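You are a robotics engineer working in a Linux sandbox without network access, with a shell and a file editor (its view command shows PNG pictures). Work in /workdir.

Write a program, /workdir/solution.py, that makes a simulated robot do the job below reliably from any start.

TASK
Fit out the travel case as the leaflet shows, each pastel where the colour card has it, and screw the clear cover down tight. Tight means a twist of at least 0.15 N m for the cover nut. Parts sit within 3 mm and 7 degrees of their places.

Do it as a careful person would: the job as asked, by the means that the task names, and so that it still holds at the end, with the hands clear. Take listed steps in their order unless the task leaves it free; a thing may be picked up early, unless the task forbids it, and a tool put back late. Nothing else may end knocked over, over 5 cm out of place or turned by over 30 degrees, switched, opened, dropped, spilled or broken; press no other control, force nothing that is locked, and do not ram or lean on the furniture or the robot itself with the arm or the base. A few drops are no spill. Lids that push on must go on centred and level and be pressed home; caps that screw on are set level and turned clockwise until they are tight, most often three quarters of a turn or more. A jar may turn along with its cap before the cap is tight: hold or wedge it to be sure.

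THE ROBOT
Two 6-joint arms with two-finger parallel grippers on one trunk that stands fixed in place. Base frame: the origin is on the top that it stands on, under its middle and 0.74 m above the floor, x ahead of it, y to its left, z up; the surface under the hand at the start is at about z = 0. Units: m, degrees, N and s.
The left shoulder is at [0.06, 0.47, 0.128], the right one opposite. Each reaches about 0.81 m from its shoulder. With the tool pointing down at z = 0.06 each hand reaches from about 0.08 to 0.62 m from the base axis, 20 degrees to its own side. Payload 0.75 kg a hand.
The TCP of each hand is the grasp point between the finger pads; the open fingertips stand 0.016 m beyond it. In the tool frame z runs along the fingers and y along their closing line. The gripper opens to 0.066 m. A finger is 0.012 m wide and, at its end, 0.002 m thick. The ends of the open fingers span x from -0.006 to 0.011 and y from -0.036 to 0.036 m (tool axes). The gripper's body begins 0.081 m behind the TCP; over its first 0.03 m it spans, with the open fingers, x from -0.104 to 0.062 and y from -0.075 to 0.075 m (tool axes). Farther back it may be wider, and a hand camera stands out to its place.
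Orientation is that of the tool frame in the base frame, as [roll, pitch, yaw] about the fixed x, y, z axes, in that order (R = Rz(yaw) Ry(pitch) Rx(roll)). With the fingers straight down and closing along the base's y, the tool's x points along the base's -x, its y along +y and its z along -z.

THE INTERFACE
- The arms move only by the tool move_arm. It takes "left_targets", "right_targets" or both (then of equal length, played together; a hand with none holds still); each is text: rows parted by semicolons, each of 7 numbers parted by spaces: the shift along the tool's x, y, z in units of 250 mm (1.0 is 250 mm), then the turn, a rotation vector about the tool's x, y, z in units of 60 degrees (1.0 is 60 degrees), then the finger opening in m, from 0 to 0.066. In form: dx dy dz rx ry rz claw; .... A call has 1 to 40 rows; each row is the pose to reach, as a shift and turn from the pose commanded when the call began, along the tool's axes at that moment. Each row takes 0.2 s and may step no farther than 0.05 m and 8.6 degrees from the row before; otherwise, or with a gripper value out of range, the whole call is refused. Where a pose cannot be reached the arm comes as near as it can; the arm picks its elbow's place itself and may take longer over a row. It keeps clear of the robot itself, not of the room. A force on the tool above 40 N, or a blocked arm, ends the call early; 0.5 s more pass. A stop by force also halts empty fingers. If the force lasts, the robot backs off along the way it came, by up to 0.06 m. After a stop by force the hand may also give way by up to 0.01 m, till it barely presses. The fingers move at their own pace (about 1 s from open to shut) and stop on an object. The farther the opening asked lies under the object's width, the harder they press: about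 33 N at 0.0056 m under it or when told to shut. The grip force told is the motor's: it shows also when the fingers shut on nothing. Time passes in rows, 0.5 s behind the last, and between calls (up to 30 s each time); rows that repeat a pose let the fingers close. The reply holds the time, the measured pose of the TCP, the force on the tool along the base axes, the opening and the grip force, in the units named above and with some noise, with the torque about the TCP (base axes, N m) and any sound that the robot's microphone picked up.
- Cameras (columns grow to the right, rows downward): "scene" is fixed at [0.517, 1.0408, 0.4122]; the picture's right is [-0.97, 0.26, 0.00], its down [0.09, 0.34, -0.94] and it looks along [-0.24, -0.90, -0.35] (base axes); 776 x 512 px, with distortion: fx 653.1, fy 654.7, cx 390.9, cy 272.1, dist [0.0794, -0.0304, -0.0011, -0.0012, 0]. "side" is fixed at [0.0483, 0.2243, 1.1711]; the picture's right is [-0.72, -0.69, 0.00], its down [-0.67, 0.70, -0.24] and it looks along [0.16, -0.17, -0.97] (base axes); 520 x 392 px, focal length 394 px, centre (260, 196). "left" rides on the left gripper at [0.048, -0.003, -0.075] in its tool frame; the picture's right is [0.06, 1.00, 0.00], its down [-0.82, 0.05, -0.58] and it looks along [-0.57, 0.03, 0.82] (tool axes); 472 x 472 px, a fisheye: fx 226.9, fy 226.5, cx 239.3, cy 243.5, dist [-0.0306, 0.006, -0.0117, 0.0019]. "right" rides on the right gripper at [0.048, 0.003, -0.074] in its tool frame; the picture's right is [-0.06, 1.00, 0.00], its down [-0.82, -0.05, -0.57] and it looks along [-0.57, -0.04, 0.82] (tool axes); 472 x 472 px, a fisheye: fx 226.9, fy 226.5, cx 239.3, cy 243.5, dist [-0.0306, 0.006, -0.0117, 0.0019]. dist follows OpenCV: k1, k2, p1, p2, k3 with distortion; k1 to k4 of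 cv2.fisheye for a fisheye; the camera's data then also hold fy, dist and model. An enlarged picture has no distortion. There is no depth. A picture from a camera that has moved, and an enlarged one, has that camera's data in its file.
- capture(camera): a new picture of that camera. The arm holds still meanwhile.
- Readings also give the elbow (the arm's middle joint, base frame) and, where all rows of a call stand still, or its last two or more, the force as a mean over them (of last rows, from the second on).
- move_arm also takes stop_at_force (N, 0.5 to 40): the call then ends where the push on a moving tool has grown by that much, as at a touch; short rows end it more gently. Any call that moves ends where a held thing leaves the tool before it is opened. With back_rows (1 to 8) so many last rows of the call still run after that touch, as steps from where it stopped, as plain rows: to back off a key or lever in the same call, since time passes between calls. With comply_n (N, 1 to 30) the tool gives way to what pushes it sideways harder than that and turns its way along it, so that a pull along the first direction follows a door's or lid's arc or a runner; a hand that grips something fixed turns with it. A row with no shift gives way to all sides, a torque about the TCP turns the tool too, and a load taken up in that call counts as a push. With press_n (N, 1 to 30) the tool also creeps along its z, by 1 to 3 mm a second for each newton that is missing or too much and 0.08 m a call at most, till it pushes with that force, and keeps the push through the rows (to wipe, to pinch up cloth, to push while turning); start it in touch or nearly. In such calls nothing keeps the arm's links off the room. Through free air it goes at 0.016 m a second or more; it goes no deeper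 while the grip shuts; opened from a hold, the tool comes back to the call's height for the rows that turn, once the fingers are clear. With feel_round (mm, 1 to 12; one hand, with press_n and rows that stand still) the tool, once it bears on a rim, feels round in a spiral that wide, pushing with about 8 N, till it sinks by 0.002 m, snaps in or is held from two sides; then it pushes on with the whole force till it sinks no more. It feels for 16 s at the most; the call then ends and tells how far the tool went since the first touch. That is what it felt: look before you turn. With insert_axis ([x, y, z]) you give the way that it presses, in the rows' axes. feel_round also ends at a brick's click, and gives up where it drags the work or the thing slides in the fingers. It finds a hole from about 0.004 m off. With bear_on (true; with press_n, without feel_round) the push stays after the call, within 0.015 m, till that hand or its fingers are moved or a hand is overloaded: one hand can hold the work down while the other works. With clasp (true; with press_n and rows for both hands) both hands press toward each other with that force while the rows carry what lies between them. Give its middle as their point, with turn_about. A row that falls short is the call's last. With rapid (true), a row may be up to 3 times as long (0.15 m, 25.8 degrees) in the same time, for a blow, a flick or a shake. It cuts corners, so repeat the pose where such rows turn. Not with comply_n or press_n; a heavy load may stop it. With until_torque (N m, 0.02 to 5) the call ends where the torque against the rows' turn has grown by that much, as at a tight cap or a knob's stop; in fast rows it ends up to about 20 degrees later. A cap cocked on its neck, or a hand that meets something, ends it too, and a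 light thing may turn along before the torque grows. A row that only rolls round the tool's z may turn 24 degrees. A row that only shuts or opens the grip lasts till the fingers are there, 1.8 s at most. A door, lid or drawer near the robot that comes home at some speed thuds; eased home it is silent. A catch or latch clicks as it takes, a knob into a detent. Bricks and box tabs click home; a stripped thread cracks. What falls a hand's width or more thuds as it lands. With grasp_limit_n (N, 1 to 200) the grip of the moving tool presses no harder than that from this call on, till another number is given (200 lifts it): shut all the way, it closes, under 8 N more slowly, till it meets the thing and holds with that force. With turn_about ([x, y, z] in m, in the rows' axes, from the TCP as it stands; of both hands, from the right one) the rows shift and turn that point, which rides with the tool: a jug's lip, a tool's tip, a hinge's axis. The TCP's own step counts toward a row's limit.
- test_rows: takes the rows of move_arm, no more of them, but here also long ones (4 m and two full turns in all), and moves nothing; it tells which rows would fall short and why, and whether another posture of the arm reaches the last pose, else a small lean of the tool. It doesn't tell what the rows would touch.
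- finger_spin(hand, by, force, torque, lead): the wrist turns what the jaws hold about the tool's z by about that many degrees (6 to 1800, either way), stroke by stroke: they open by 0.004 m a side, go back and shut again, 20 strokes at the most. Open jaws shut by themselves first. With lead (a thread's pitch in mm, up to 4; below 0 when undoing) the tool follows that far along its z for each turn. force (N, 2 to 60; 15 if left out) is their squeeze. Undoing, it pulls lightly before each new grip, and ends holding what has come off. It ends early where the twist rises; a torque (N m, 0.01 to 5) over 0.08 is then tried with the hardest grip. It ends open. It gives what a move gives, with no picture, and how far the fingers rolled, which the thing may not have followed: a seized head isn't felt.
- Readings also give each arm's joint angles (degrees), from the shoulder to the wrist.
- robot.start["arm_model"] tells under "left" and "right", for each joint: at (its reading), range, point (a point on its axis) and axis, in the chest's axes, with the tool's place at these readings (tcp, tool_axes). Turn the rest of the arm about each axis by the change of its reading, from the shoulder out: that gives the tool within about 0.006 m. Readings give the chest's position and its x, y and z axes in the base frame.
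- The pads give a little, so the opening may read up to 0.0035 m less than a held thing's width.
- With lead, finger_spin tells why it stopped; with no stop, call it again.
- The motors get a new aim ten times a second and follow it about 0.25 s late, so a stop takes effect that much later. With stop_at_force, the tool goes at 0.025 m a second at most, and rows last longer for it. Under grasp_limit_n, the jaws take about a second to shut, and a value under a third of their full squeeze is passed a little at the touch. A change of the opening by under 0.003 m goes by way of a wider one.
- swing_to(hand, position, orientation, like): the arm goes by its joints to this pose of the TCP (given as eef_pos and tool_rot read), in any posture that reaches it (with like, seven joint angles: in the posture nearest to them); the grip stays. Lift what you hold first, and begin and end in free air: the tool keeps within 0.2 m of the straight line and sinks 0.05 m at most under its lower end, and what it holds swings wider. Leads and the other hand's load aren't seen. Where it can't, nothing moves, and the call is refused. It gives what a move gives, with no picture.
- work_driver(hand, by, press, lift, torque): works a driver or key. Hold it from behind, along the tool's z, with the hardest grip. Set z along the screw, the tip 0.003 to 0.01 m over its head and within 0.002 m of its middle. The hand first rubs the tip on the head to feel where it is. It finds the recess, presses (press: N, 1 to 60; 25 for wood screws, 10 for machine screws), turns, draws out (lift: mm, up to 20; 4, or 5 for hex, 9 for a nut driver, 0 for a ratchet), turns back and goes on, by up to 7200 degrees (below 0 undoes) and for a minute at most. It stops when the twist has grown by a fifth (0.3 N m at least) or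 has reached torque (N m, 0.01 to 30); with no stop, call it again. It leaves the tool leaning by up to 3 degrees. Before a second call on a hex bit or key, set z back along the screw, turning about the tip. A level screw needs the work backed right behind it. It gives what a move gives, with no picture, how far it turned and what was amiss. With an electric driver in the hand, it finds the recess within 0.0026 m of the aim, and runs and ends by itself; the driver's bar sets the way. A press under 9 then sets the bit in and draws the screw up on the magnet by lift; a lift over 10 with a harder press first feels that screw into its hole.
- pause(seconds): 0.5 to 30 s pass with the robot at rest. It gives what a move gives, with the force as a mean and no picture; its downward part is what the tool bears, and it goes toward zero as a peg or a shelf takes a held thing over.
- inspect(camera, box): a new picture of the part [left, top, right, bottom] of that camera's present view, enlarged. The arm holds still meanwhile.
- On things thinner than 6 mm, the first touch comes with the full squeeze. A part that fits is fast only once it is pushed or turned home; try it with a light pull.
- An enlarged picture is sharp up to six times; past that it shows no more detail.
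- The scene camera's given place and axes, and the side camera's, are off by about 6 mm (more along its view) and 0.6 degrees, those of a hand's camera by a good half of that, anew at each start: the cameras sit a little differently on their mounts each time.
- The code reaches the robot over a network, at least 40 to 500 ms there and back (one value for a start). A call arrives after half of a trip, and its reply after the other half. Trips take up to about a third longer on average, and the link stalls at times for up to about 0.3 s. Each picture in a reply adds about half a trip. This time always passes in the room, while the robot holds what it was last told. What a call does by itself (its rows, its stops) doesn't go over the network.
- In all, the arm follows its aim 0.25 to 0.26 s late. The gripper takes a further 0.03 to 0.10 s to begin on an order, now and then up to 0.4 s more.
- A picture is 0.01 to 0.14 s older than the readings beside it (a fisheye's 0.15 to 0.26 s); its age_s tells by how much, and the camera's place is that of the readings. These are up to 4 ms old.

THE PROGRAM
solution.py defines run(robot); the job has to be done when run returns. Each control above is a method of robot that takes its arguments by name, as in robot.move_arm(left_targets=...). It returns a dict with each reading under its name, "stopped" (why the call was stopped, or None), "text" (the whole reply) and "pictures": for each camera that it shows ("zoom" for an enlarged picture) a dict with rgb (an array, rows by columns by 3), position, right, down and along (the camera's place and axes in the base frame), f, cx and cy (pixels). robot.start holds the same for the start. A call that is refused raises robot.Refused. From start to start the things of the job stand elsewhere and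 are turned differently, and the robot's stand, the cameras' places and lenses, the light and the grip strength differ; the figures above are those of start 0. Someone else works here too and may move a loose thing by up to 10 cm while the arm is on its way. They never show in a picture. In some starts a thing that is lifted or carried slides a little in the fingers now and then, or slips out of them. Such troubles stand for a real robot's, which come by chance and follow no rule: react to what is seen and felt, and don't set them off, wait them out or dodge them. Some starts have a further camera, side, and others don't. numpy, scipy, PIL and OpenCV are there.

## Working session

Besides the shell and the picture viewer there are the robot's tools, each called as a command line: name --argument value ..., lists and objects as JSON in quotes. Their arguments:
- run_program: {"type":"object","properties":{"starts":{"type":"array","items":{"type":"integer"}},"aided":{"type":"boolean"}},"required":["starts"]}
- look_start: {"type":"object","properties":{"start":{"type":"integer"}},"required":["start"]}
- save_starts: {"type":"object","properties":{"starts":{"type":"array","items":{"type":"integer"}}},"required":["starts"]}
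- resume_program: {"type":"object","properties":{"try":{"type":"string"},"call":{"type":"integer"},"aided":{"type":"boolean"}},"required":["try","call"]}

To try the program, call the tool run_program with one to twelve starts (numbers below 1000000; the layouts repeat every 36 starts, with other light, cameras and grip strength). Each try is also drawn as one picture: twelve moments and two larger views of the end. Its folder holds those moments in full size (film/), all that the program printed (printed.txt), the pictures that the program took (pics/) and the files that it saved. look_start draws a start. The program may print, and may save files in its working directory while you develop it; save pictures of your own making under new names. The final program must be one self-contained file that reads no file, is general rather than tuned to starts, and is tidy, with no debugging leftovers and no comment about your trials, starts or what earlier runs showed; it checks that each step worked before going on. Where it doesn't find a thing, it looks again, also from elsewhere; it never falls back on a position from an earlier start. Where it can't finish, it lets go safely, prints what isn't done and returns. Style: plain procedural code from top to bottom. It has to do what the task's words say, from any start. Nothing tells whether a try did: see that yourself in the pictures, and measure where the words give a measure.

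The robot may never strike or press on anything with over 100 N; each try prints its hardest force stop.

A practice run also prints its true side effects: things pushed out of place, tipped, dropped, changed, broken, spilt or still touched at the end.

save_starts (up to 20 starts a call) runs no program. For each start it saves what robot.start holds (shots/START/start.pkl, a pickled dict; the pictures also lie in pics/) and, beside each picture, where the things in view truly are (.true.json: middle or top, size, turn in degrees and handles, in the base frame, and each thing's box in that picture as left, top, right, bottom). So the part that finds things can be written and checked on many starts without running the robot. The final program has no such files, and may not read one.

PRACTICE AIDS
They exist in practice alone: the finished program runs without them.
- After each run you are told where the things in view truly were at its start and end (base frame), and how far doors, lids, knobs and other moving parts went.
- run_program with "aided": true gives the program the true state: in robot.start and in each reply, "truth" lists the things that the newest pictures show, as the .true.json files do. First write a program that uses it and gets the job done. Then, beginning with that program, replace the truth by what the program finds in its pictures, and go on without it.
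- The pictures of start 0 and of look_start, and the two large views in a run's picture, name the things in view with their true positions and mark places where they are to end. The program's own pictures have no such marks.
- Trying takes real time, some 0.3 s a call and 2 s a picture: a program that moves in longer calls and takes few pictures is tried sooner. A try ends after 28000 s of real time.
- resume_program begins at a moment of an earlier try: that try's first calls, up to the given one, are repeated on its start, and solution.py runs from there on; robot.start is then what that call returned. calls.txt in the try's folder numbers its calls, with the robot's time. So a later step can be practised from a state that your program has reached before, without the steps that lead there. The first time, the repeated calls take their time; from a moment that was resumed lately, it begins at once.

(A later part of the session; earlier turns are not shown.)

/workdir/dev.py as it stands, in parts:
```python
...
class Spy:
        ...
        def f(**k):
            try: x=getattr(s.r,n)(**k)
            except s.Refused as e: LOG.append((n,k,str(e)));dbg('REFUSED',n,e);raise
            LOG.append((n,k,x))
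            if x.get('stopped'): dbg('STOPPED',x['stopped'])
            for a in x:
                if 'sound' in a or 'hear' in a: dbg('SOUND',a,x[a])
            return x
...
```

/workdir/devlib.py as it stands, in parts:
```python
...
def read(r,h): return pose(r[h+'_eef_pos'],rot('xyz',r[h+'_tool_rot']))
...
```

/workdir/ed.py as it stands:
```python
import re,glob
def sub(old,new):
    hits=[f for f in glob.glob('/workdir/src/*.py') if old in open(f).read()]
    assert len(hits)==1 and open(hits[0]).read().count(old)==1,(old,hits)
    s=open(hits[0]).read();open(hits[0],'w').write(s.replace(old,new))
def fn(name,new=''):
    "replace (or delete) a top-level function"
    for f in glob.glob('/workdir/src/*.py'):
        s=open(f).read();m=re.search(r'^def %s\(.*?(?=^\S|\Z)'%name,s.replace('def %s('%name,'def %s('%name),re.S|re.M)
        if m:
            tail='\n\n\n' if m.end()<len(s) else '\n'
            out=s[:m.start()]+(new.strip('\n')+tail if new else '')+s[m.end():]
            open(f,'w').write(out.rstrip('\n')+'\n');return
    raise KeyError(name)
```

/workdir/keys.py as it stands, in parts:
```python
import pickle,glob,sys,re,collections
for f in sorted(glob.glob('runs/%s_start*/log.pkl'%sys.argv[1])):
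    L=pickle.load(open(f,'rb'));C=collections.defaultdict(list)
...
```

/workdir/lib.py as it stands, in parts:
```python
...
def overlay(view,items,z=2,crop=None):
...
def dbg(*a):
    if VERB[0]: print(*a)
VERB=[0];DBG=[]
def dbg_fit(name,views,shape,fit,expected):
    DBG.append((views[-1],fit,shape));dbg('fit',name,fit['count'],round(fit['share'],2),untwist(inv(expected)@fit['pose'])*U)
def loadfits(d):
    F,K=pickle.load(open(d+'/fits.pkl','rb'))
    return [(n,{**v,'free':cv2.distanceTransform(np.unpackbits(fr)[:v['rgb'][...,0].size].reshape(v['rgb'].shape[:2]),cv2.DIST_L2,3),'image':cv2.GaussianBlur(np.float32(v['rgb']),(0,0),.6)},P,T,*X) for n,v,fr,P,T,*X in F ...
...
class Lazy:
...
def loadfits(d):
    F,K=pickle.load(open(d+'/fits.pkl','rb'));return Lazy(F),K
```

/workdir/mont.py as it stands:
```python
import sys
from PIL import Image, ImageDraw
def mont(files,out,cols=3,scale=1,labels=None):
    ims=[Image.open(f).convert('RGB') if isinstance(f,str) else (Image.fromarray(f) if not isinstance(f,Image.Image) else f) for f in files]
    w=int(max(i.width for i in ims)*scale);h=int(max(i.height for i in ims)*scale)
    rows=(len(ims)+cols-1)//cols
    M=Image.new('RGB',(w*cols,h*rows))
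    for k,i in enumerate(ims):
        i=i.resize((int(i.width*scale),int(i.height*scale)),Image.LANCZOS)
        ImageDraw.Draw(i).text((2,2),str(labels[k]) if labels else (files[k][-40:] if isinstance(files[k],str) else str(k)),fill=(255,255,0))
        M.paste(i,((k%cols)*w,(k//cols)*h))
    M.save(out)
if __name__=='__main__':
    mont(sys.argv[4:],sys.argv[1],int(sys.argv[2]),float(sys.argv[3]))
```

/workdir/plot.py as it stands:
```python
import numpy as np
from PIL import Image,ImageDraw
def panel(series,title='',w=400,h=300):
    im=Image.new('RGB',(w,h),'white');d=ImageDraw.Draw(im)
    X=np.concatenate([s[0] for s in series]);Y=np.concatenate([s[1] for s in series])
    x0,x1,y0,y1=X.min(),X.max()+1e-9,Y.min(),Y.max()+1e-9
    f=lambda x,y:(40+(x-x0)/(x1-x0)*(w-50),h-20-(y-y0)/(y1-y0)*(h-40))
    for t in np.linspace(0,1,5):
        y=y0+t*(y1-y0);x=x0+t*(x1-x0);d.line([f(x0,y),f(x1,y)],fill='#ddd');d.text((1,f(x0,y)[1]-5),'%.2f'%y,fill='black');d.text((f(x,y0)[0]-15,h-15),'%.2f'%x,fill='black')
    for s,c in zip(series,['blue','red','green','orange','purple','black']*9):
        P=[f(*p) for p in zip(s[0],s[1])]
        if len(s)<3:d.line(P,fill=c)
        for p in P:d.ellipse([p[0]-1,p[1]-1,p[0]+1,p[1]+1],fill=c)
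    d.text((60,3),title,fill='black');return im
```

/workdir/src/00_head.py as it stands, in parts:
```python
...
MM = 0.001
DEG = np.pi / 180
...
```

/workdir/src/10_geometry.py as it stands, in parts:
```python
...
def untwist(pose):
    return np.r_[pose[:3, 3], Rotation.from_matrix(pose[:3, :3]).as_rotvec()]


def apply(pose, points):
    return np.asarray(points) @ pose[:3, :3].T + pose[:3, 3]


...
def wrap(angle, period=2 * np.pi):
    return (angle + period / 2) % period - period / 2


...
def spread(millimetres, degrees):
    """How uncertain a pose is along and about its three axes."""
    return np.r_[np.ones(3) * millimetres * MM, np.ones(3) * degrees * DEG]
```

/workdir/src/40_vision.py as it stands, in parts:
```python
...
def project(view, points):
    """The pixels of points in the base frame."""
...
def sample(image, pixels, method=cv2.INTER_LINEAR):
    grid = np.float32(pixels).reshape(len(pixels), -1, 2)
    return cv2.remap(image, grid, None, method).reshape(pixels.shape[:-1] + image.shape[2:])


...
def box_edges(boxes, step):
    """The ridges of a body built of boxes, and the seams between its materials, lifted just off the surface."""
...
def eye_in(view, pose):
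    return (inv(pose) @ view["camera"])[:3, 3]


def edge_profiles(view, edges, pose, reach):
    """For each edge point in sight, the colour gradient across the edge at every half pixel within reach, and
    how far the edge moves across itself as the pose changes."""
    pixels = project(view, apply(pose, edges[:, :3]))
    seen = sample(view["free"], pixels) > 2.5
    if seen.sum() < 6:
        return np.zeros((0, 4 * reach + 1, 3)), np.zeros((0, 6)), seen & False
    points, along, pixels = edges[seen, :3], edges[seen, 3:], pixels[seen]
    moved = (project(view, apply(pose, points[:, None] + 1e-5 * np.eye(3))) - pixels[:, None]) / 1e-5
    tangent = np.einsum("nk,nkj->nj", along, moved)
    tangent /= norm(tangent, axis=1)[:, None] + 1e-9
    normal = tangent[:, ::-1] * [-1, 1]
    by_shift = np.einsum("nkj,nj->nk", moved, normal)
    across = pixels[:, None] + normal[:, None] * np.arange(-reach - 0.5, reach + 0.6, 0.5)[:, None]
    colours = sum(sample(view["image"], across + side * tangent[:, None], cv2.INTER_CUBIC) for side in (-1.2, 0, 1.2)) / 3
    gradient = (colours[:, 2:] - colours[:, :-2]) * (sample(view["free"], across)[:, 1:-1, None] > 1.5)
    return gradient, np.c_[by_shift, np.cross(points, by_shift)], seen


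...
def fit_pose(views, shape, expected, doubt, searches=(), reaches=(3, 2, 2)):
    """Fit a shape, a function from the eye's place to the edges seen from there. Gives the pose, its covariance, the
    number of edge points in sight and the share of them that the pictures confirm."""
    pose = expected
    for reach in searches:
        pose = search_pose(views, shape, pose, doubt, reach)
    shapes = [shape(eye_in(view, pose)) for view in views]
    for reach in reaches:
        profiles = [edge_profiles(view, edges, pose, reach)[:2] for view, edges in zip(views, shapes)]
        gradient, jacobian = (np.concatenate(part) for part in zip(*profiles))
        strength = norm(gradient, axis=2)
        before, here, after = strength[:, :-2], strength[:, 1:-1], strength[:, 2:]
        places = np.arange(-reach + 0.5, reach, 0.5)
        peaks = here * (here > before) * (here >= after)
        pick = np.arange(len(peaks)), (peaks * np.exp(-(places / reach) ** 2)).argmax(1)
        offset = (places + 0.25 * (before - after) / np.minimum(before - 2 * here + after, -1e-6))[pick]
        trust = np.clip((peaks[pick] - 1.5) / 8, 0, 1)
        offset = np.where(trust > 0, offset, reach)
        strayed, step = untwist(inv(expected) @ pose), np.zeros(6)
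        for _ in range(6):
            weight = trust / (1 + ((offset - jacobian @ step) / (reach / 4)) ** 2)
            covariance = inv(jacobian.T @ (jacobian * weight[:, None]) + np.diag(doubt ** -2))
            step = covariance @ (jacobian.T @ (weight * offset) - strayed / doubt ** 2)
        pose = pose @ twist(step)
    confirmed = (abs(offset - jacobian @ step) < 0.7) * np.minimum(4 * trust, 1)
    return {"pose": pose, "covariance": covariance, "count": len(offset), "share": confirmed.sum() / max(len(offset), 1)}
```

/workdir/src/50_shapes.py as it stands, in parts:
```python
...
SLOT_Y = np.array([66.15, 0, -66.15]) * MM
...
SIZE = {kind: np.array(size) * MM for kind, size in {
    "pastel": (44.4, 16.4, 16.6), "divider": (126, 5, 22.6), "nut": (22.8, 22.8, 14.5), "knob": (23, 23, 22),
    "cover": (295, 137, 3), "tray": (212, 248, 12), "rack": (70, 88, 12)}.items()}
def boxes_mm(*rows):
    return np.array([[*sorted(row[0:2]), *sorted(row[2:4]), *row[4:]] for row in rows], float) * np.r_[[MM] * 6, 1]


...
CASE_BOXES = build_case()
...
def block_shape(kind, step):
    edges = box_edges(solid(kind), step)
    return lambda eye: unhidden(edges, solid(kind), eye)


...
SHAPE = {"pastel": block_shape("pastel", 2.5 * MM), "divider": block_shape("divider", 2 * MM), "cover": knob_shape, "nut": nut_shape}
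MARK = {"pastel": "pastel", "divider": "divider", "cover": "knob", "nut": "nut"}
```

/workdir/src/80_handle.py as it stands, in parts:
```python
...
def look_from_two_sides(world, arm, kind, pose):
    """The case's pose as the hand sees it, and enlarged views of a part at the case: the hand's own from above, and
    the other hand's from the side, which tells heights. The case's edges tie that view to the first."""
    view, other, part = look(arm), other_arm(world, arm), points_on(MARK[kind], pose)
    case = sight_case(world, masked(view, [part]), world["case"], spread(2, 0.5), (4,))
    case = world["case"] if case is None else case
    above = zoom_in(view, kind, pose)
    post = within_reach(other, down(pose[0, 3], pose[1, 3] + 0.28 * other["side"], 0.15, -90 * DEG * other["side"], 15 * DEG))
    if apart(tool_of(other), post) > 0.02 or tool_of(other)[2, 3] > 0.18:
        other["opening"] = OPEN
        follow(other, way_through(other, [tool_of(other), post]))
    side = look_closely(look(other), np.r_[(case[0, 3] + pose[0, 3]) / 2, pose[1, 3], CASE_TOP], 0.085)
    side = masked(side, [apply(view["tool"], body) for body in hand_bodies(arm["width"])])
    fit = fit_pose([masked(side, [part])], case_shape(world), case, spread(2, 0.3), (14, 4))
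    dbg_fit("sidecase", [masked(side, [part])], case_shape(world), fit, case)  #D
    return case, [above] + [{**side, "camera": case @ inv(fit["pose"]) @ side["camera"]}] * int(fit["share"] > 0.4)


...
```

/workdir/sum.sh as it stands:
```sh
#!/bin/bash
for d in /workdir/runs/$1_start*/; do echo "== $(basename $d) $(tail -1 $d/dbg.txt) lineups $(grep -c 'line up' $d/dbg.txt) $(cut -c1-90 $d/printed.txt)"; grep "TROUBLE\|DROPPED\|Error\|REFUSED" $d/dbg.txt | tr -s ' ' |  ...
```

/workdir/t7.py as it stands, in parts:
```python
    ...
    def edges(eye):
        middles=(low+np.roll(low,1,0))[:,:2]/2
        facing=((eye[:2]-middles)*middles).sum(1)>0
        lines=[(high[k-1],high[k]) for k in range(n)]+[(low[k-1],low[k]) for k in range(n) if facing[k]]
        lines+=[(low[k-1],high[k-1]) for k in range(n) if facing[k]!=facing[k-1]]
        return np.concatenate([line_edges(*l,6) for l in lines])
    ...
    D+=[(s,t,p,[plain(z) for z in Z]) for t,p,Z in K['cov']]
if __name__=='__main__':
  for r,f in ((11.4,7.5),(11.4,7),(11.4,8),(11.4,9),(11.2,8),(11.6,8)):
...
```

View /workdir/v/a.png

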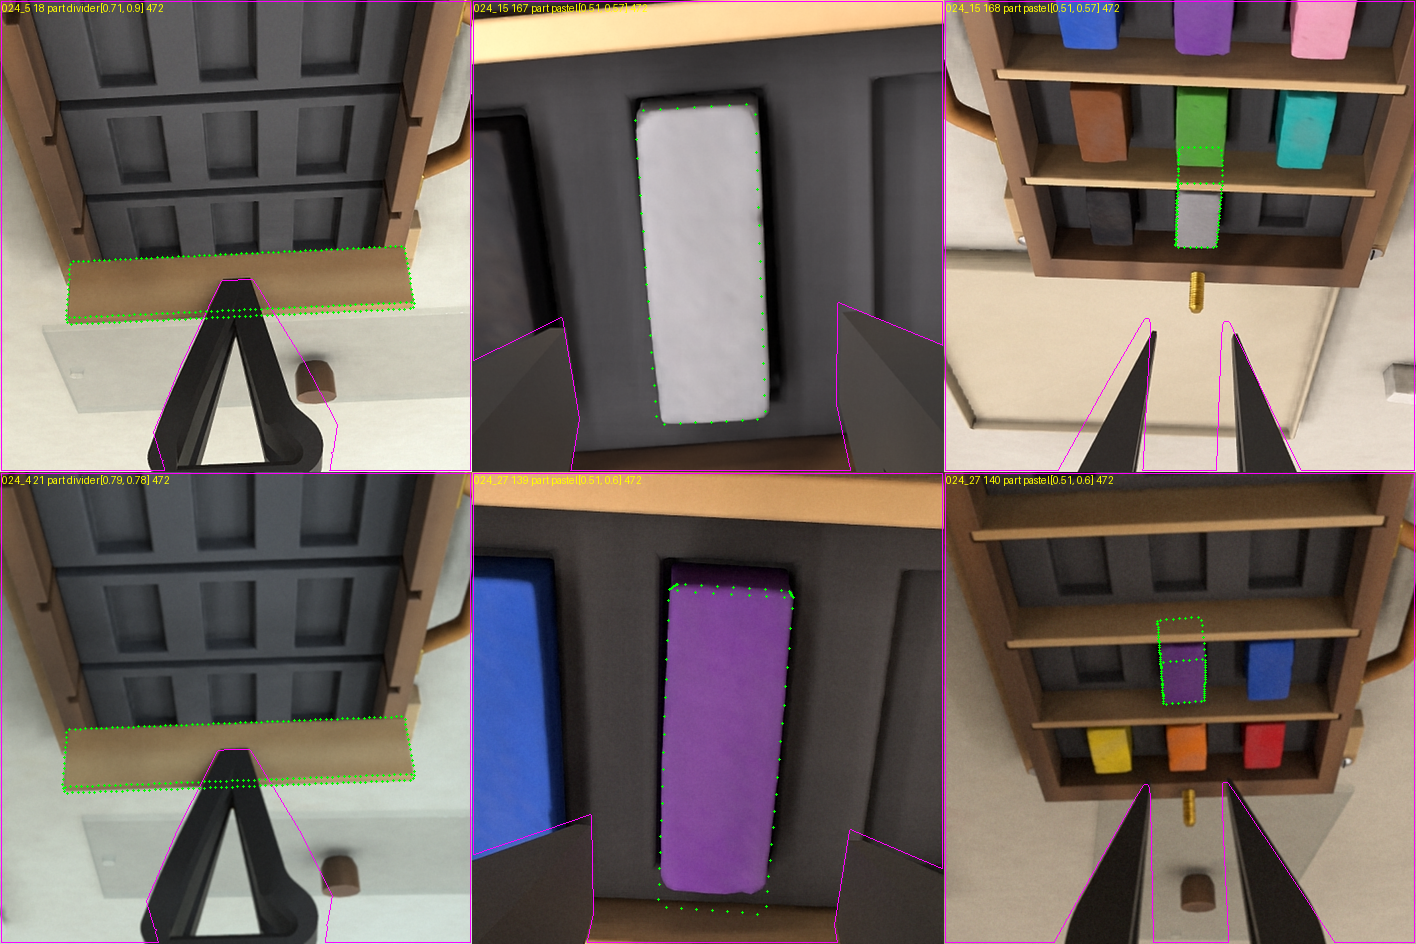

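```bash
cd /workdir && cat > t10.py <<'E'
# collect two-sided views (held first look / seated) with truth -> TV.pkl
from lib import *
D=[]
for d in sorted(glob.glob('runs/%s_start*/fits.pkl'%sys.argv[1])):
    d=d[:-9];F,K=loadfits(d);F=F.F;L=pickle.load(open(d+'/log.pkl','rb'));T=open(d+'/dbg.txt').read().split('\n');n=0
    for j,l in enumerate(T):
        p=l.split()
        if len(p)>2 and p[1]=='PLAN': first=True
        if len(p)>2 and p[2]=='sidecase':
            i=int(p[1][4:]);c=int(p[0]);k=2 if ' part ' in T[j+2] else 1;kind=F[i+1][0][5:].split('[')[0];seated='SEAT' in T[j+k+1]
            tr=sorted((t for t in L[c][2]['truth'] if kind.replace('pastel','stick') in t['name']),key=lambda t:norm(t['centre']-F[i+1][5][:3,3]))[:1]
            n+=kind=='divider' and not first and not seated
            if first or seated or n%4==0: D.append(dict(run=d[14:],i=i,kind=kind,seated=seated,first=first,case=F[i][5],expected=F[i+1][5],F=F[i+1:i+1+k],truth=tr and tr[0],share=float(p[4])))
            first=False
pickle.dump(D,open('TV.pkl','wb'));print(len(D),sorted(d['share'] for d in D)[:12])
E
python3 t10.py 024; cat > e1.py <<'E'
from ed import *
fn('unhidden','''
def unhidden(edges, boxes, eye, pose=np.eye(4)):
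    """The edges that no box hides from the eye. The pose is that of their frame in the boxes' frame."""
    points = apply(pose, edges[:, None, :3])
    ray = apply(pose, eye) - points + 1e-12
    near, far = (boxes[:, 0:6:2] - points) / ray, (boxes[:, 1:6:2] - points) / ray
    enter, leave = np.minimum(near, far).max(2), np.maximum(near, far).min(2)
    return edges[~((enter < leave) & (leave > 0) & (enter < 1)).any(1)]
''')
E
python3 e1.py; cat > t13.py <<'E'
from lib import *
D=pickle.load(open('TV.pkl','rb'))
def err(d,pose):
    t=d['truth'];c=d['case'];cx=.385 if abs(c[0,3]-.385)<.02 else .335;cy=round(c[1,3]/.05)*.05
    P=inv(c)@pose;ce=apply(P,[0,0,SIZE[MARK[d['kind']]][2]/2])+[cx,cy,0]
    return np.r_[(ce-t['centre'])*1e3,np.arccos(P[2,2])/DEG-abs(wrap(t['tilt'],90))]
def rep(name,R,sh): R=np.array(R);print(name,len(R),'share %.2f %.2f'%(np.mean(sh),min(sh)),'mean',R.mean(0),'sd',R.std(0),'max',abs(R).max(0))
def views(d): F=Lazy(d['F']);return [F[i][1] for i in range(len(F))]
if __name__=='__main__':
  E=[d for d in D if d['kind']=='divider' and d['first'] and d['truth']];c=np.array([0,1,0])
  for h in(22.6,22,21.5):
    SIZE['divider'][2]=h*MM;sh=block_shape('divider',2*MM)
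    F=[fit_pose(views(d),sh,d['expected'],spread([4,.1,3],[.05,5,.3]),(48,14,5)) for d in E]
    rep(str(h),[err(d,f['pose']) for d,f in zip(E,F)],[f['share'] for f in F]);rep('   vs prior',[untwist(inv(d['expected'])@f['pose'])*U for d,f in zip(E,F)],[0])
E
python3 t13.py
```

```text
270 [0.23, 0.23, 0.25, 0.27, 0.28, 0.28, 0.29, 0.3, 0.3, 0.3, 0.32, 0.32]
22.6 60 share 0.73 0.53 mean [ 0.86  0.24 -0.09  0.71] sd [1.13 0.58 1.55 1.21] max [6.33 1.63 4.84 4.53]
   vs prior 60 share 0.00 0.00 mean [ 0.16 -0.12 -1.09  0.    0.25  0.1 ] sd [1.17 0.08 1.35 0.01 0.68 0.11] max [5.59 0.27 4.51 0.02 2.95 0.62]
22 60 share 0.83 0.67 mean [0.85 0.24 0.14 0.69] sd [1.   0.58 1.66 1.24] max [4.2  1.62 4.83 4.84]
   vs prior 60 share 0.00 0.00 mean [ 0.2  -0.12 -0.56  0.    0.23  0.1 ] sd [1.   0.08 1.33 0.01 0.62 0.11] max [5.4  0.27 4.51 0.03 2.29 0.61]
21.5 60 share 0.84 0.58 mean [0.84 0.24 0.14 0.69] sd [1.12 0.58 1.7  1.27] max [5.97 1.62 4.93 4.77]
   vs prior 60 share 0.00 0.00 mean [ 0.19 -0.12 -0.31  0.01  0.21  0.1 ] sd [1.14 0.08 1.37 0.01 0.63 0.11] max [5.5  0.27 4.46 0.03 2.73 0.61]
```

```bash
cd /workdir && cat > t15.py <<'E'
from t13 import *
print([(d['run'],d['i'],d['kind'][0],d['share']) for d in D if d['share']<.62])
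E=[d for d in D if d['kind']=='divider' and d['first'] and d['truth']]
SIZE['divider'][2]=22*MM;sh=block_shape('divider',2*MM);seen=set()
for d in E:
    f=fit_pose(views(d),sh,d['expected'],spread([4,.1,3],[.05,5,.3]),(48,14,5));e=err(d,f['pose'])
    if d['run'] not in seen or abs(e).max()>2.5 and d['run'] not in('4','8'): print(d['run'],d['i'],len(d['F']),d['share'],round(f['share'],2),untwist(inv(d['expected'])@f['pose'])*U,e)
    seen.add(d['run'])
E
python3 t15.py | tr -s ' '
```

```text
[('14', 214, 'c', 0.58), ('14', 218, 'c', 0.56), ('14', 227, 'n', 0.57), ('24', 196, 'c', 0.58), ('24', 206, 'n', 0.57), ('4', 44, 'd', 0.23), ('4', 57, 'd', 0.23), ('4', 60, 'd', 0.27), ('4', 72, 'd', 0.38), ('4', 90, 'd', 0.35), ('4', 105, 'd', 0.43), ('4', 126, 'd', 0.37), ('4', 137, 'd', 0.25), ('4', 141, 'd', 0.36), ('4', 148, 'd', 0.32), ('4', 160, 'd', 0.32), ('4', 167, 'd', 0.33), ('4', 176, 'd', 0.39), ('4', 188, 'd', 0.4), ('4', 207, 'd', 0.33), ('4', 220, 'd', 0.3), ('4', 223, 'd', 0.33), ('4', 235, 'd', 0.33), ('4', 245, 'd', 0.33), ('4', 251, 'd', 0.3), ('4', 263, 'd', 0.28), ('4', 270, 'd', 0.35), ('4', 280, 'd', 0.52), ('4', 293, 'd', 0.33), ('4', 297, 'd', 0.32), ('4', 309, 'd', 0.35), ('4', 322, 'd', 0.32), ('4', 325, 'd', 0.28), ('4', 337, 'd', 0.3), ('8', 107, 'd', 0.46), ('8', 112, 'd', 0.48), ('8', 125, 'd', 0.37), ('8', 140, 'd', 0.34), ('8', 143, 'd', 0.29), ('8', 155, 'd', 0.41)]
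14 19 2 0.86 0.7 [-0.02 -0.17 0.1 -0. 0.45 0.09] [ 0.05 -0.74 0.07 0.64]
15 17 2 0.9 0.75 [ 0.7 -0.17 -0.26 0. 0.05 0.1 ] [-0.47 -0.21 0.28 0.39]
18 18 2 0.83 0.78 [ 0.1 -0.13 -0.35 0.01 0.32 0.16] [ 0.23 -0.4 0.19 0.48]
2 16 2 0.83 0.77 [ 0.01 -0.12 -0.33 0.01 0.11 0.15] [ 0.73 -0.52 0.23 0.48]
24 18 2 0.89 0.82 [ 0.07 -0.13 -0.31 0. 0.46 0.06] [ 0.52 -0.11 0.83 0.38]
27 18 2 0.86 0.78 [ 0.33 -0.1 0.19 -0.02 0.82 0.17] [ 0.46 0. 0.88 -0.23]
3 19 2 0.89 0.88 [ 0.14 -0.22 -0.03 -0. 1.02 0.11] [ 0.41 -0.3 0.28 0.2 ]
4 19 2 0.88 0.82 [-0.17 -0.15 0.25 0.01 0.19 0.12] [0.4 0. 0.11 0.32]
5 16 2 0.89 0.83 [ 0.46 -0.13 -0.62 -0.01 0. 0.16] [ 0.57 -0.39 0.31 0.13]
5 83 2 0.85 0.79 [-0.14 -0.13 -0.28 -0.01 0.1 0.16] [ 3.91 0.32 -4.11 2.33]
8 17 2 0.85 0.83 [-0.1 -0.08 -0.33 -0. 0.33 0.22] [ 0.43 -0.43 0.36 0.58]
```

```bash
cd /workdir && cat > t15.py <<'E'
from t13 import *
SIZE['divider'][2]=22*MM;SHAPE['divider']=block_shape('divider',2*MM)
B=np.concatenate([CASE_BOXES,boxes_mm(*[(-64,64,y/MM-3.5,y/MM+3.5,6,30,0) for y in SLOT_Y])])
def occ(d,sh): 
    T=inv(d['case'])@d['expected'];return lambda eye:unhidden(sh(eye),B if d['kind']!='divider' else CASE_BOXES,eye,T)
def top(sh): return lambda eye:(lambda e:e[e[:,2]>.009])(sh(eye))
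def two(d,sh,a,b,m):
    V=views(d);F=[fit_pose(V,sh,d['expected'],a,(16,5)),fit_pose(V,sh,d['expected'],b,(48,14,5))];d['gain']=F[1]['share']-F[0]['share'];return F[int(d['gain']>m)]
E=[d for d in D if d['kind']=='pastel' and d['first'] and d['truth']];c=np.array([0,1,0])
rep('as run',[err(d,d['F'][0][4]) for d in E],[0])
F=[two(d,SHAPE['pastel'],spread([1.5,.15,1.5],[.1,2,.4]),spread([4,.15,4],[.1,6,.4]),.05) for d in E];rep('held',[err(d,f['pose']) for d,f in zip(E,F)],[f['share'] for f in F])
for kind in('pastel','divider','cover','nut'):
  E=[d for d in D if d['kind']==kind and d['seated'] and d['run'] not in('4','8')]
  for nm,g in(('occ',lambda d:occ(d,SHAPE[kind])),('top',lambda d:occ(d,top(SHAPE[kind])))):
    F=[two(d,g(d),spread(1,1.5),spread(3,6),.05) for d in E];R=np.array([untwist(inv(d['expected'])@f['pose'])*U for d,f in zip(E,F)])
    rep(kind+' '+nm,R,[f['share'] for f in F])
    for d,r in zip(E,R):
        if norm(r[:3])>2.2 or norm(r[3:])>4.5: print('     ',d['run'],d['i'],round(d['gain'],2),r,d['truth'] and (d['truth']['centre'][2],d['truth']['tilt']))
E
python3 t15.py | tr -s ' '
```

```text
as run 54 share 0.00 0.00 mean [0.43 0.53 1.25 1.41] sd [0.84 1.45 0.57 1.61] max [1.81 6.82 2.53 9.29]
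held 54 share 0.55 0.42 mean [0.59 0.46 1.29 1.03] sd [0.9 1.16 0.56 1.13] max [2.11 3.43 2.94 3.95]
pastel occ 53 share 0.65 0.54 mean [ 0.18 -0.2 0.4 0.16 -0.56 0.24] sd [0.94 0.45 0.95 0.58 3.44 0.55] max [ 3.56 1.16 4.61 2.28 14.97 1.55]
 15 108 0.16 [ 1.8 0.18 2.15 0.69 -4.06 -0.44] (0.018, 0)
 15 166 0.09 [ 1.93 -1.16 -2.1 -2.28 -6.1 -1.55] (0.018, 0)
 18 173 0.08 [ 2.36 0.48 3.39 0.03 -11.95 0.07] (0.018, 0)
 2 175 0.23 [-3.56 -0.01 4.61 -0.51 14.97 -0.59] (0.021, 8)
 27 138 0.06 [-1.36 0.06 2.19 0.51 -5.77 -0.47] (0.018, 0)
pastel top 53 share 0.65 0.54 mean [ 0.08 -0.25 0.44 -0.02 -0.1 0.21] sd [0.92 0.43 0.88 0.36 3.05 0.59] max [ 3.56 1. 4.62 1.35 14.97 2.08]
 14 164 0.05 [ 0.44 -0.76 1.43 -0.19 4.67 -0.1 ] (0.018, 0)
 15 108 0.07 [ 1.97 0.06 2.13 0.26 -3.29 -0.51] (0.018, 0)
 2 175 0.18 [-3.56 -0. 4.62 -0.48 14.97 -0.6 ] (0.021, 8)
 27 118 0.12 [ 1.72 0.5 2.26 0.06 -4.33 0.38] (0.018, 0)
 27 138 0.19 [-1.91 -0.42 3.02 -1.35 6.3 -0.41] (0.018, 0)Traceback (most recent call last):
  File "/workdir/t15.py", line 15, in <module>
    F=[two(d,g(d),spread(1,1.5),spread(3,6),.05) for d in E];R=np.array([untwist(inv(d['expected'])@f['pose'])*U for d,f in zip(E,F)])
       ~~~^^^^^^^^^^^^^^^^^^^^^^^^^^^^^^^^^^^^^^
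  File "/workdir/t15.py", line 8, in two
    V=views(d);F=[fit_pose(V,sh,d['expected'],a,(16,5)),fit_pose(V,sh,d['expected'],b,(48,14,5))];d['gain']=F[1]['share']-F[0]['share'];return F[int(d['gain']>m)]
                                                        ~~~~~~~~^^^^^^^^^^^^^^^^^^^^^^^^^^^^^^^^
  File "/workdir/src/40_vision.py", line 120, in fit_pose
    pose = search_pose(views, shape, pose, doubt, reach)
  File "/workdir/src/40_vision.py", line 94, in search_pose
    profiles = [edge_profiles(view, shape(eye_in(view, pose)), pose, reach)[:2] for view in views]
                ~~~~~~~~~~~~~^^^^^^^^^^^^^^^^^^^^^^^^^^^^^^^^^^^^^^^^^^^^^^
  File "/workdir/src/40_vision.py", line 77, in edge_profiles
    seen = sample(view["free"], pixels) > 2.5
           ~~~~~~^^^^^^^^^^^^^^^^^^^^^^
  File "/workdir/src/40_vision.py", line 18, in sample
    grid = np.float32(pixels).reshape(len(pixels), -1, 2)
ValueError: cannot reshape array of size 0 into shape (0,newaxis,2)
```

```bash
cd /workdir && cat > e1.py <<'E'
from ed import *
sub('''    seen = sample(view["free"], pixels) > 2.5
''','''    seen = sample(view["free"], pixels) > 2.5 if len(edges) else np.zeros(0, bool)
''')
sub('''np.zeros((0, 6)), seen & False''','''np.zeros((0, 6))''')
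sub('''np.cross(points, by_shift)], seen''','''np.cross(points, by_shift)]''')
sub('''pose, reach)[:2] for view in views]''','''pose, reach) for view in views]''')
sub('''pose, reach)[:2] for view, edges''','''pose, reach) for view, edges''')
sub('"divider": (126, 5, 22.6)','"divider": (126, 5, 22)')
E
python3 e1.py; cat >> t13.py <<'E'
def rounded(size,r,step,ridge=True):
    l,w,h=size;box=boxes_mm((-l/2+r,l/2-r,-w/2+r,w/2-r,r,h-r,1));E=box_edges(box,step*MM)
    def shape(eye):
        e=unhidden(E,box,eye).copy();ray=eye-e[:,:3]
        out=np.sign(e[:,:3]-[0,0,h/2*MM])*(1-abs(e[:,3:]))
        rim=(out*ray<0).any(1)
        n=np.cross(ray,e[:,3:]);n*=np.sign((n*out).sum(1))[:,None];n[~rim]=out[~rim]
        e[:,:3]+=r*MM*n/norm(n,axis=1)[:,None]
        return e if ridge else e[rim]
    return shape
E
cat > t16.py <<'E'
from t13 import *
E=[d for d in D if d['kind']=='pastel' and d['first'] and d['truth']]
for d in E: d['V']=views(d)
def go(size,r,ridge):
    sh=rounded(size,r,2,ridge);F=[fit_pose(d['V'],sh,d['expected'],spread([2,.3,2],[.3,3,.6]),(24,6)) for d in E];rep(str((size,r,ridge)),[err(d,f['pose']) for d,f in zip(E,F)],[f['share'] for f in F])
for a in [((45,16.5,16.5),.8,0),((45,16.5,16.5),1.5,0),((45,16.5,16.5),1.5,1),((45,16.5,16.5),2.2,0),((44.5,16.5,16.5),1.5,0),((45.5,16.5,16.5),1.5,0),((45,16.8,16.8),1.5,0),((45,16.2,16.2),1.5,0)]: go(*a)
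E
python3 t16.py | tr -s ' '
```

```text
((45, 16.5, 16.5), 0.8, 0) 54 share 0.57 0.38 mean [0.53 0.29 1.61 1.31] sd [0.88 1.07 0.55 1.37] max [2.14 3.38 3.41 4.78]
((45, 16.5, 16.5), 1.5, 0) 54 share 0.59 0.36 mean [0.49 0.48 2.01 1.87] sd [0.87 0.92 0.94 1.59] max [2.21 3.01 4.76 5.52]
((45, 16.5, 16.5), 1.5, 1) 54 share 0.55 0.37 mean [0.49 0.56 1.95 1.21] sd [0.87 1.1 0.91 1.36] max [1.98 3.36 4.29 4.68]
((45, 16.5, 16.5), 2.2, 0) 54 share 0.58 0.39 mean [0.5 0.6 2.91 2.14] sd [0.89 1.06 1.15 1.54] max [2.18 2.81 5.15 5.77]
((44.5, 16.5, 16.5), 1.5, 0) 54 share 0.57 0.43 mean [0.47 0.5 2.07 2.43] sd [0.89 0.92 1.11 1.85] max [2.12 2.79 4.64 6.18]
((45.5, 16.5, 16.5), 1.5, 0) 54 share 0.59 0.36 mean [0.47 0.35 1.94 1.39] sd [0.86 1.03 0.75 1.42] max [1.91 3.29 4.52 6.18]
((45, 16.8, 16.8), 1.5, 0) 54 share 0.59 0.46 mean [0.59 0.22 1.26 0.94] sd [0.88 1.33 0.6 1.25] max [2.06 3.37 3.37 4.55]
((45, 16.2, 16.2), 1.5, 0) 54 share 0.56 0.40 mean [0.47 0.45 3.12 1.58] sd [0.89 1.08 1.2 1.42] max [2.05 2.93 5.34 6.98]
```

```bash
cd /workdir && sed -i '$d' t16.py && cat >> t16.py <<'E'
for a in [((45,17,17),1.5,0),((45,17,17),1.5,1),((45,17,17),2,0),((45,17,17),1,0)]: go(*a)
sh=rounded((45,17,17),1.5,2,0);I=[];Lb=[]
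R=[(abs(err(d,f['pose'])[1]),d,f) for d in E for f in [fit_pose(d['V'],sh,d['expected'],spread([2,.3,2],[.3,3,.6]),(24,6))]];R.sort(key=lambda r:-r[0])
for k in(0,1):
  for _,d,f in R[:3]+R[-1:]:
    v=d['V'][k];z=(1,3)[k];im=overlay(v,[],z);P=(project(v,shp(v,sh,f['pose']))+.5)*z
    for u in P: cv2.circle(im,(int(u[0]),int(u[1])),1,(0,255,0),-1)
    c=P.mean(0);I.append(cv2.getRectSubPix(im,(300,400),(int(c[0])+.5,int(c[1])+.5)));Lb.append('%s %d %s'%(d['run'],d['i'],err(d,f['pose'])))
mont(I,'v/a.png',4,1,Lb)
E
python3 t16.py | tr -s ' '
```

```text
((45, 17, 17), 1.5, 0) 54 share 0.57 0.44 mean [0.57 0.22 0.99 1.01] sd [0.86 1.45 0.59 1.32] max [1.96 3.53 2.67 5.11]
((45, 17, 17), 1.5, 1) 54 share 0.57 0.40 mean [0.59 0.42 0.92 0.49] sd [0.87 1.63 0.53 0.83] max [2.05 3.73 2.02 4.35]
((45, 17, 17), 2, 0) 54 share 0.58 0.43 mean [0.6 0.34 1.04 1.14] sd [0.87 1.49 0.64 1.38] max [2.05 3.46 2.64 5.15]
((45, 17, 17), 1, 0) 54 share 0.56 0.41 mean [0.59 0.35 0.85 0.92] sd [0.87 1.49 0.48 1.03] max [2.04 4.84 1.86 4.84]
```

View /workdir/v/a.png

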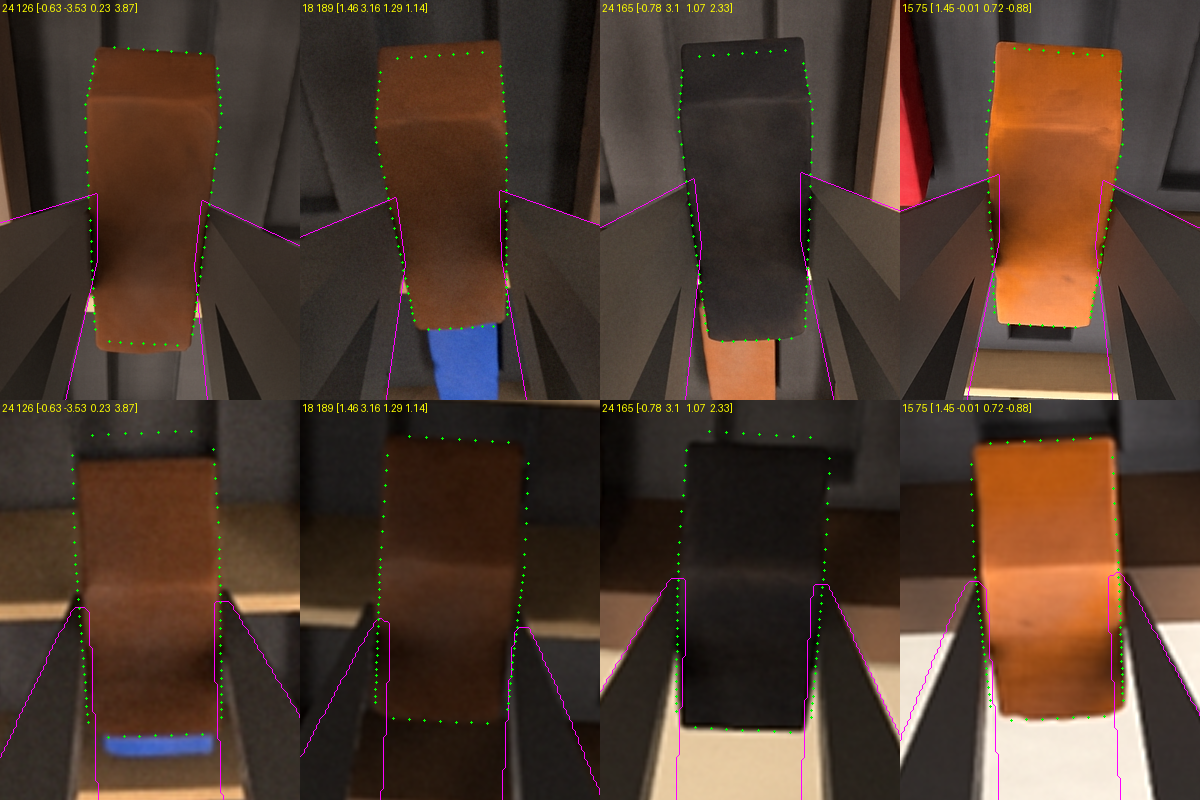

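```bash
cd /workdir && cat >> t13.py <<'E'
def coarse(v,pose,px):
    k=min(1,norm(eye_in(v,pose))/v['f']/(px*MM));n=round(len(v['image'])*k);k=n/len(v['image'])
    return {**v,**{a:v[a]*k for a in('f','fy','cx','cy') if a in v},'image':cv2.resize(v['image'],(n,n),interpolation=cv2.INTER_AREA),'free':cv2.resize(v['free'],(n,n))*k}
def endy(size,a,b):
    l,w,h=size;box=boxes_mm((-l/2,l/2,-w/2,w/2,0,h,1));A,B=box_edges(box,a*MM),box_edges(box,b*MM)
    E=np.r_[A[(A[:,4]!=0)&(abs(A[:,1])<.007)],B[B[:,4]==0]];return lambda eye:unhidden(E,box,eye)
E
cat > t16.py <<'E'
from t13 import *
E=[d for d in D if d['kind']=='pastel' and d['first'] and d['truth']]
for d in E: d['V']=views(d)
def go(size,a,b,px,n=2):
    sh=endy(size,a,b);F=[fit_pose([coarse(v,d['expected'],px) for v in d['V'][:n]],sh,d['expected'],spread([2.5,.3,2.5],[.3,3,.6]),(int(6/px),5)) for d in E];rep(str((size,a,b,px,n)),[err(d,f['pose']) for d,f in zip(E,F)],[f['share'] for f in F])
s=(44.4,16.4,16.6)
for a in [(s,2.5,2.5,.3),(s,1,5,.14),(s,1,5,.3),(s,1,5,.45),(s,1,5,.3,1),((44.8,16.6,16.6),1,5,.3),((45,16.6,16.8),1,5,.3),((44.8,16.6,16.3),1,5,.3)]: go(*a)
E
python3 t16.py | tr -s ' '
```

```text
((44.4, 16.4, 16.6), 2.5, 2.5, 0.3, 2) 54 share 0.65 0.51 mean [0.48 0.44 1.36 1.05] sd [0.88 1.15 0.56 1.11] max [2.08 3.45 3.04 4.31]
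((44.4, 16.4, 16.6), 1, 5, 0.14, 2) 54 share 0.63 0.51 mean [0.6 0.54 1.3 0.96] sd [0.91 1.28 0.6 1.28] max [2.16 3.4 3.71 7.78]
((44.4, 16.4, 16.6), 1, 5, 0.3, 2) 54 share 0.69 0.56 mean [0.58 0.55 1.29 0.91] sd [0.91 1.14 0.7 1.37] max [2.12 3.17 3.75 7.66]
((44.4, 16.4, 16.6), 1, 5, 0.45, 2) 54 share 0.77 0.52 mean [0.55 0.56 1.12 0.69] sd [0.91 1.19 0.49 0.57] max [2.09 3.14 2.6 2.65]
((44.4, 16.4, 16.6), 1, 5, 0.3, 1) 54 share 0.86 0.77 mean [0.62 0.58 1.97 0.55] sd [0.91 0.95 0.57 0.9 ] max [2.17 3.55 3.59 6.21]
((44.8, 16.6, 16.6), 1, 5, 0.3, 2) 54 share 0.73 0.61 mean [0.6 0.47 1.13 0.84] sd [0.91 1.25 0.56 1.19] max [2.11 3.62 3.78 7.42]
((45, 16.6, 16.8), 1, 5, 0.3, 2) 54 share 0.72 0.50 mean [0.58 0.46 0.93 0.91] sd [0.91 1.37 0.63 1.55] max [ 2.12 3.82 4.23 10.96]
((44.8, 16.6, 16.3), 1, 5, 0.3, 2) 54 share 0.74 0.57 mean [0.59 0.52 1.3 0.69] sd [0.9 1.3 0.62 1.4 ] max [2.12 3.5 3.66 8.9 ]
```

```bash
cd /workdir && python3 - <<'E'
s=open('t10.py').read()
s=s.replace("truth=tr and tr[0],","truth=tr and tr[0],dv=[t['centre'] for cc in range(c-4,c+1) for t in L[cc][2]['truth'] if 'divider' in t['name'] and t['centre'][2]==.018],")
open('t10.py','w').write(s)
s=open('t13.py').read()
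s=s.replace("    P=inv(c)@pose;","    if d['dv']: q=np.array(d['dv']);cx=q[:,0].mean();cy+=wrap(q[:,1]-cy,.06615).mean()\n    P=inv(c)@pose;")
open('t13.py','w').write(s)
E
python3 t10.py 024 >/dev/null; cat > t16.py <<'E'
from t13 import *
E=[d for d in D if d['kind']=='pastel' and d['first'] and d['truth']]
for d in E: d['V']=views(d);d['s']=[np.sign(v['camera'][1,3]-d['expected'][1,3]) for v in d['V']]
def go(size,a,b,px,n=2):
    sh=endy(size,a,b);F=[fit_pose([coarse(v,d['expected'],px) for v in d['V'][:n]],sh,d['expected'],spread([2.5,.3,2.5],[.3,2,.6]),(int(6/px),5)) for d in E]
    for same in(1,-1): rep(str((size,px,n,same)),[err(d,f['pose'])*[1,d['s'][0],1,1] for d,f in zip(E,F) if d['s'][0]*d['s'][1]==same],[f['share'] for f in F])
rep('prior',[err(d,d['expected'])*[1,d['s'][0],1,1] for d in E],[0])
s=(44.4,16.4,16.6)
for a in [(s,1,5,.4,1),((45,16.7,16.7),1,5,.4,1),((45.5,17,17),1,5,.4,1),(s,1,5,.4),((45,16.7,16.7),1,5,.4)]: go(*a)
E
python3 t16.py | tr -s ' '
```

```text
prior 54 share 0.00 0.00 mean [ 0.64 -0.99 1.36 0.05] sd [0.54 1.16 1.1 0.44] max [1.74 5.33 5.54 1.07]
((44.4, 16.4, 16.6), 0.4, 1, 1) 2 share 0.90 0.81 mean [1.09 1.03 1.75 2.82] sd [0.74 0.3 0.52 3.15] max [1.84 1.33 2.27 5.97]
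((44.4, 16.4, 16.6), 0.4, 1, -1) 52 share 0.90 0.81 mean [ 0.59 -0.66 1.98 0.52] sd [0.56 0.88 0.56 0.44] max [1.82 4.59 3.47 1.59]
((45, 16.7, 16.7), 0.4, 1, 1) 2 share 0.90 0.79 mean [0.98 1.03 2.03 0.43] sd [0.66 0.41 1.33 0.62] max [1.65 1.44 3.36 1.05]
((45, 16.7, 16.7), 0.4, 1, -1) 52 share 0.90 0.79 mean [ 0.62 -1.38 0.86 0.48] sd [0.55 0.88 0.63 0.46] max [1.83 5.26 2.52 1.5 ]
((45.5, 17, 17), 0.4, 1, 1) 2 share 0.89 0.78 mean [ 1.03 -0.32 -0.28 2.82] sd [0.72 0.23 0.02 3.15] max [1.76 0.55 0.3 5.97]
((45.5, 17, 17), 0.4, 1, -1) 52 share 0.89 0.78 mean [ 0.64 -2.02 -0.32 0.5 ] sd [0.55 0.89 0.63 0.45] max [1.85 5.91 1.49 1.56]
((44.4, 16.4, 16.6), 0.4, 2, 1) 2 share 0.74 0.57 mean [ 1.03 0.29 0.44 -0.08] sd [0.74 0.61 0.42 0.58] max [1.77 0.9 0.86 0.66]
((44.4, 16.4, 16.6), 0.4, 2, -1) 52 share 0.74 0.57 mean [ 0.55 -1.09 1.19 0.69] sd [0.56 0.81 0.53 0.65] max [1.81 4.16 3.12 3.19]
((45, 16.7, 16.7), 0.4, 2, 1) 2 share 0.75 0.61 mean [ 1.03 -0.11 0.11 0.09] sd [0.69 0.56 0.46 0.41] max [1.72 0.67 0.57 0.5 ]
((45, 16.7, 16.7), 0.4, 2, -1) 52 share 0.75 0.61 mean [ 0.55 -1.37 0.94 0.68] sd [0.56 0.85 0.36 0.6 ] max [1.88 4.79 1.78 2.63]
```

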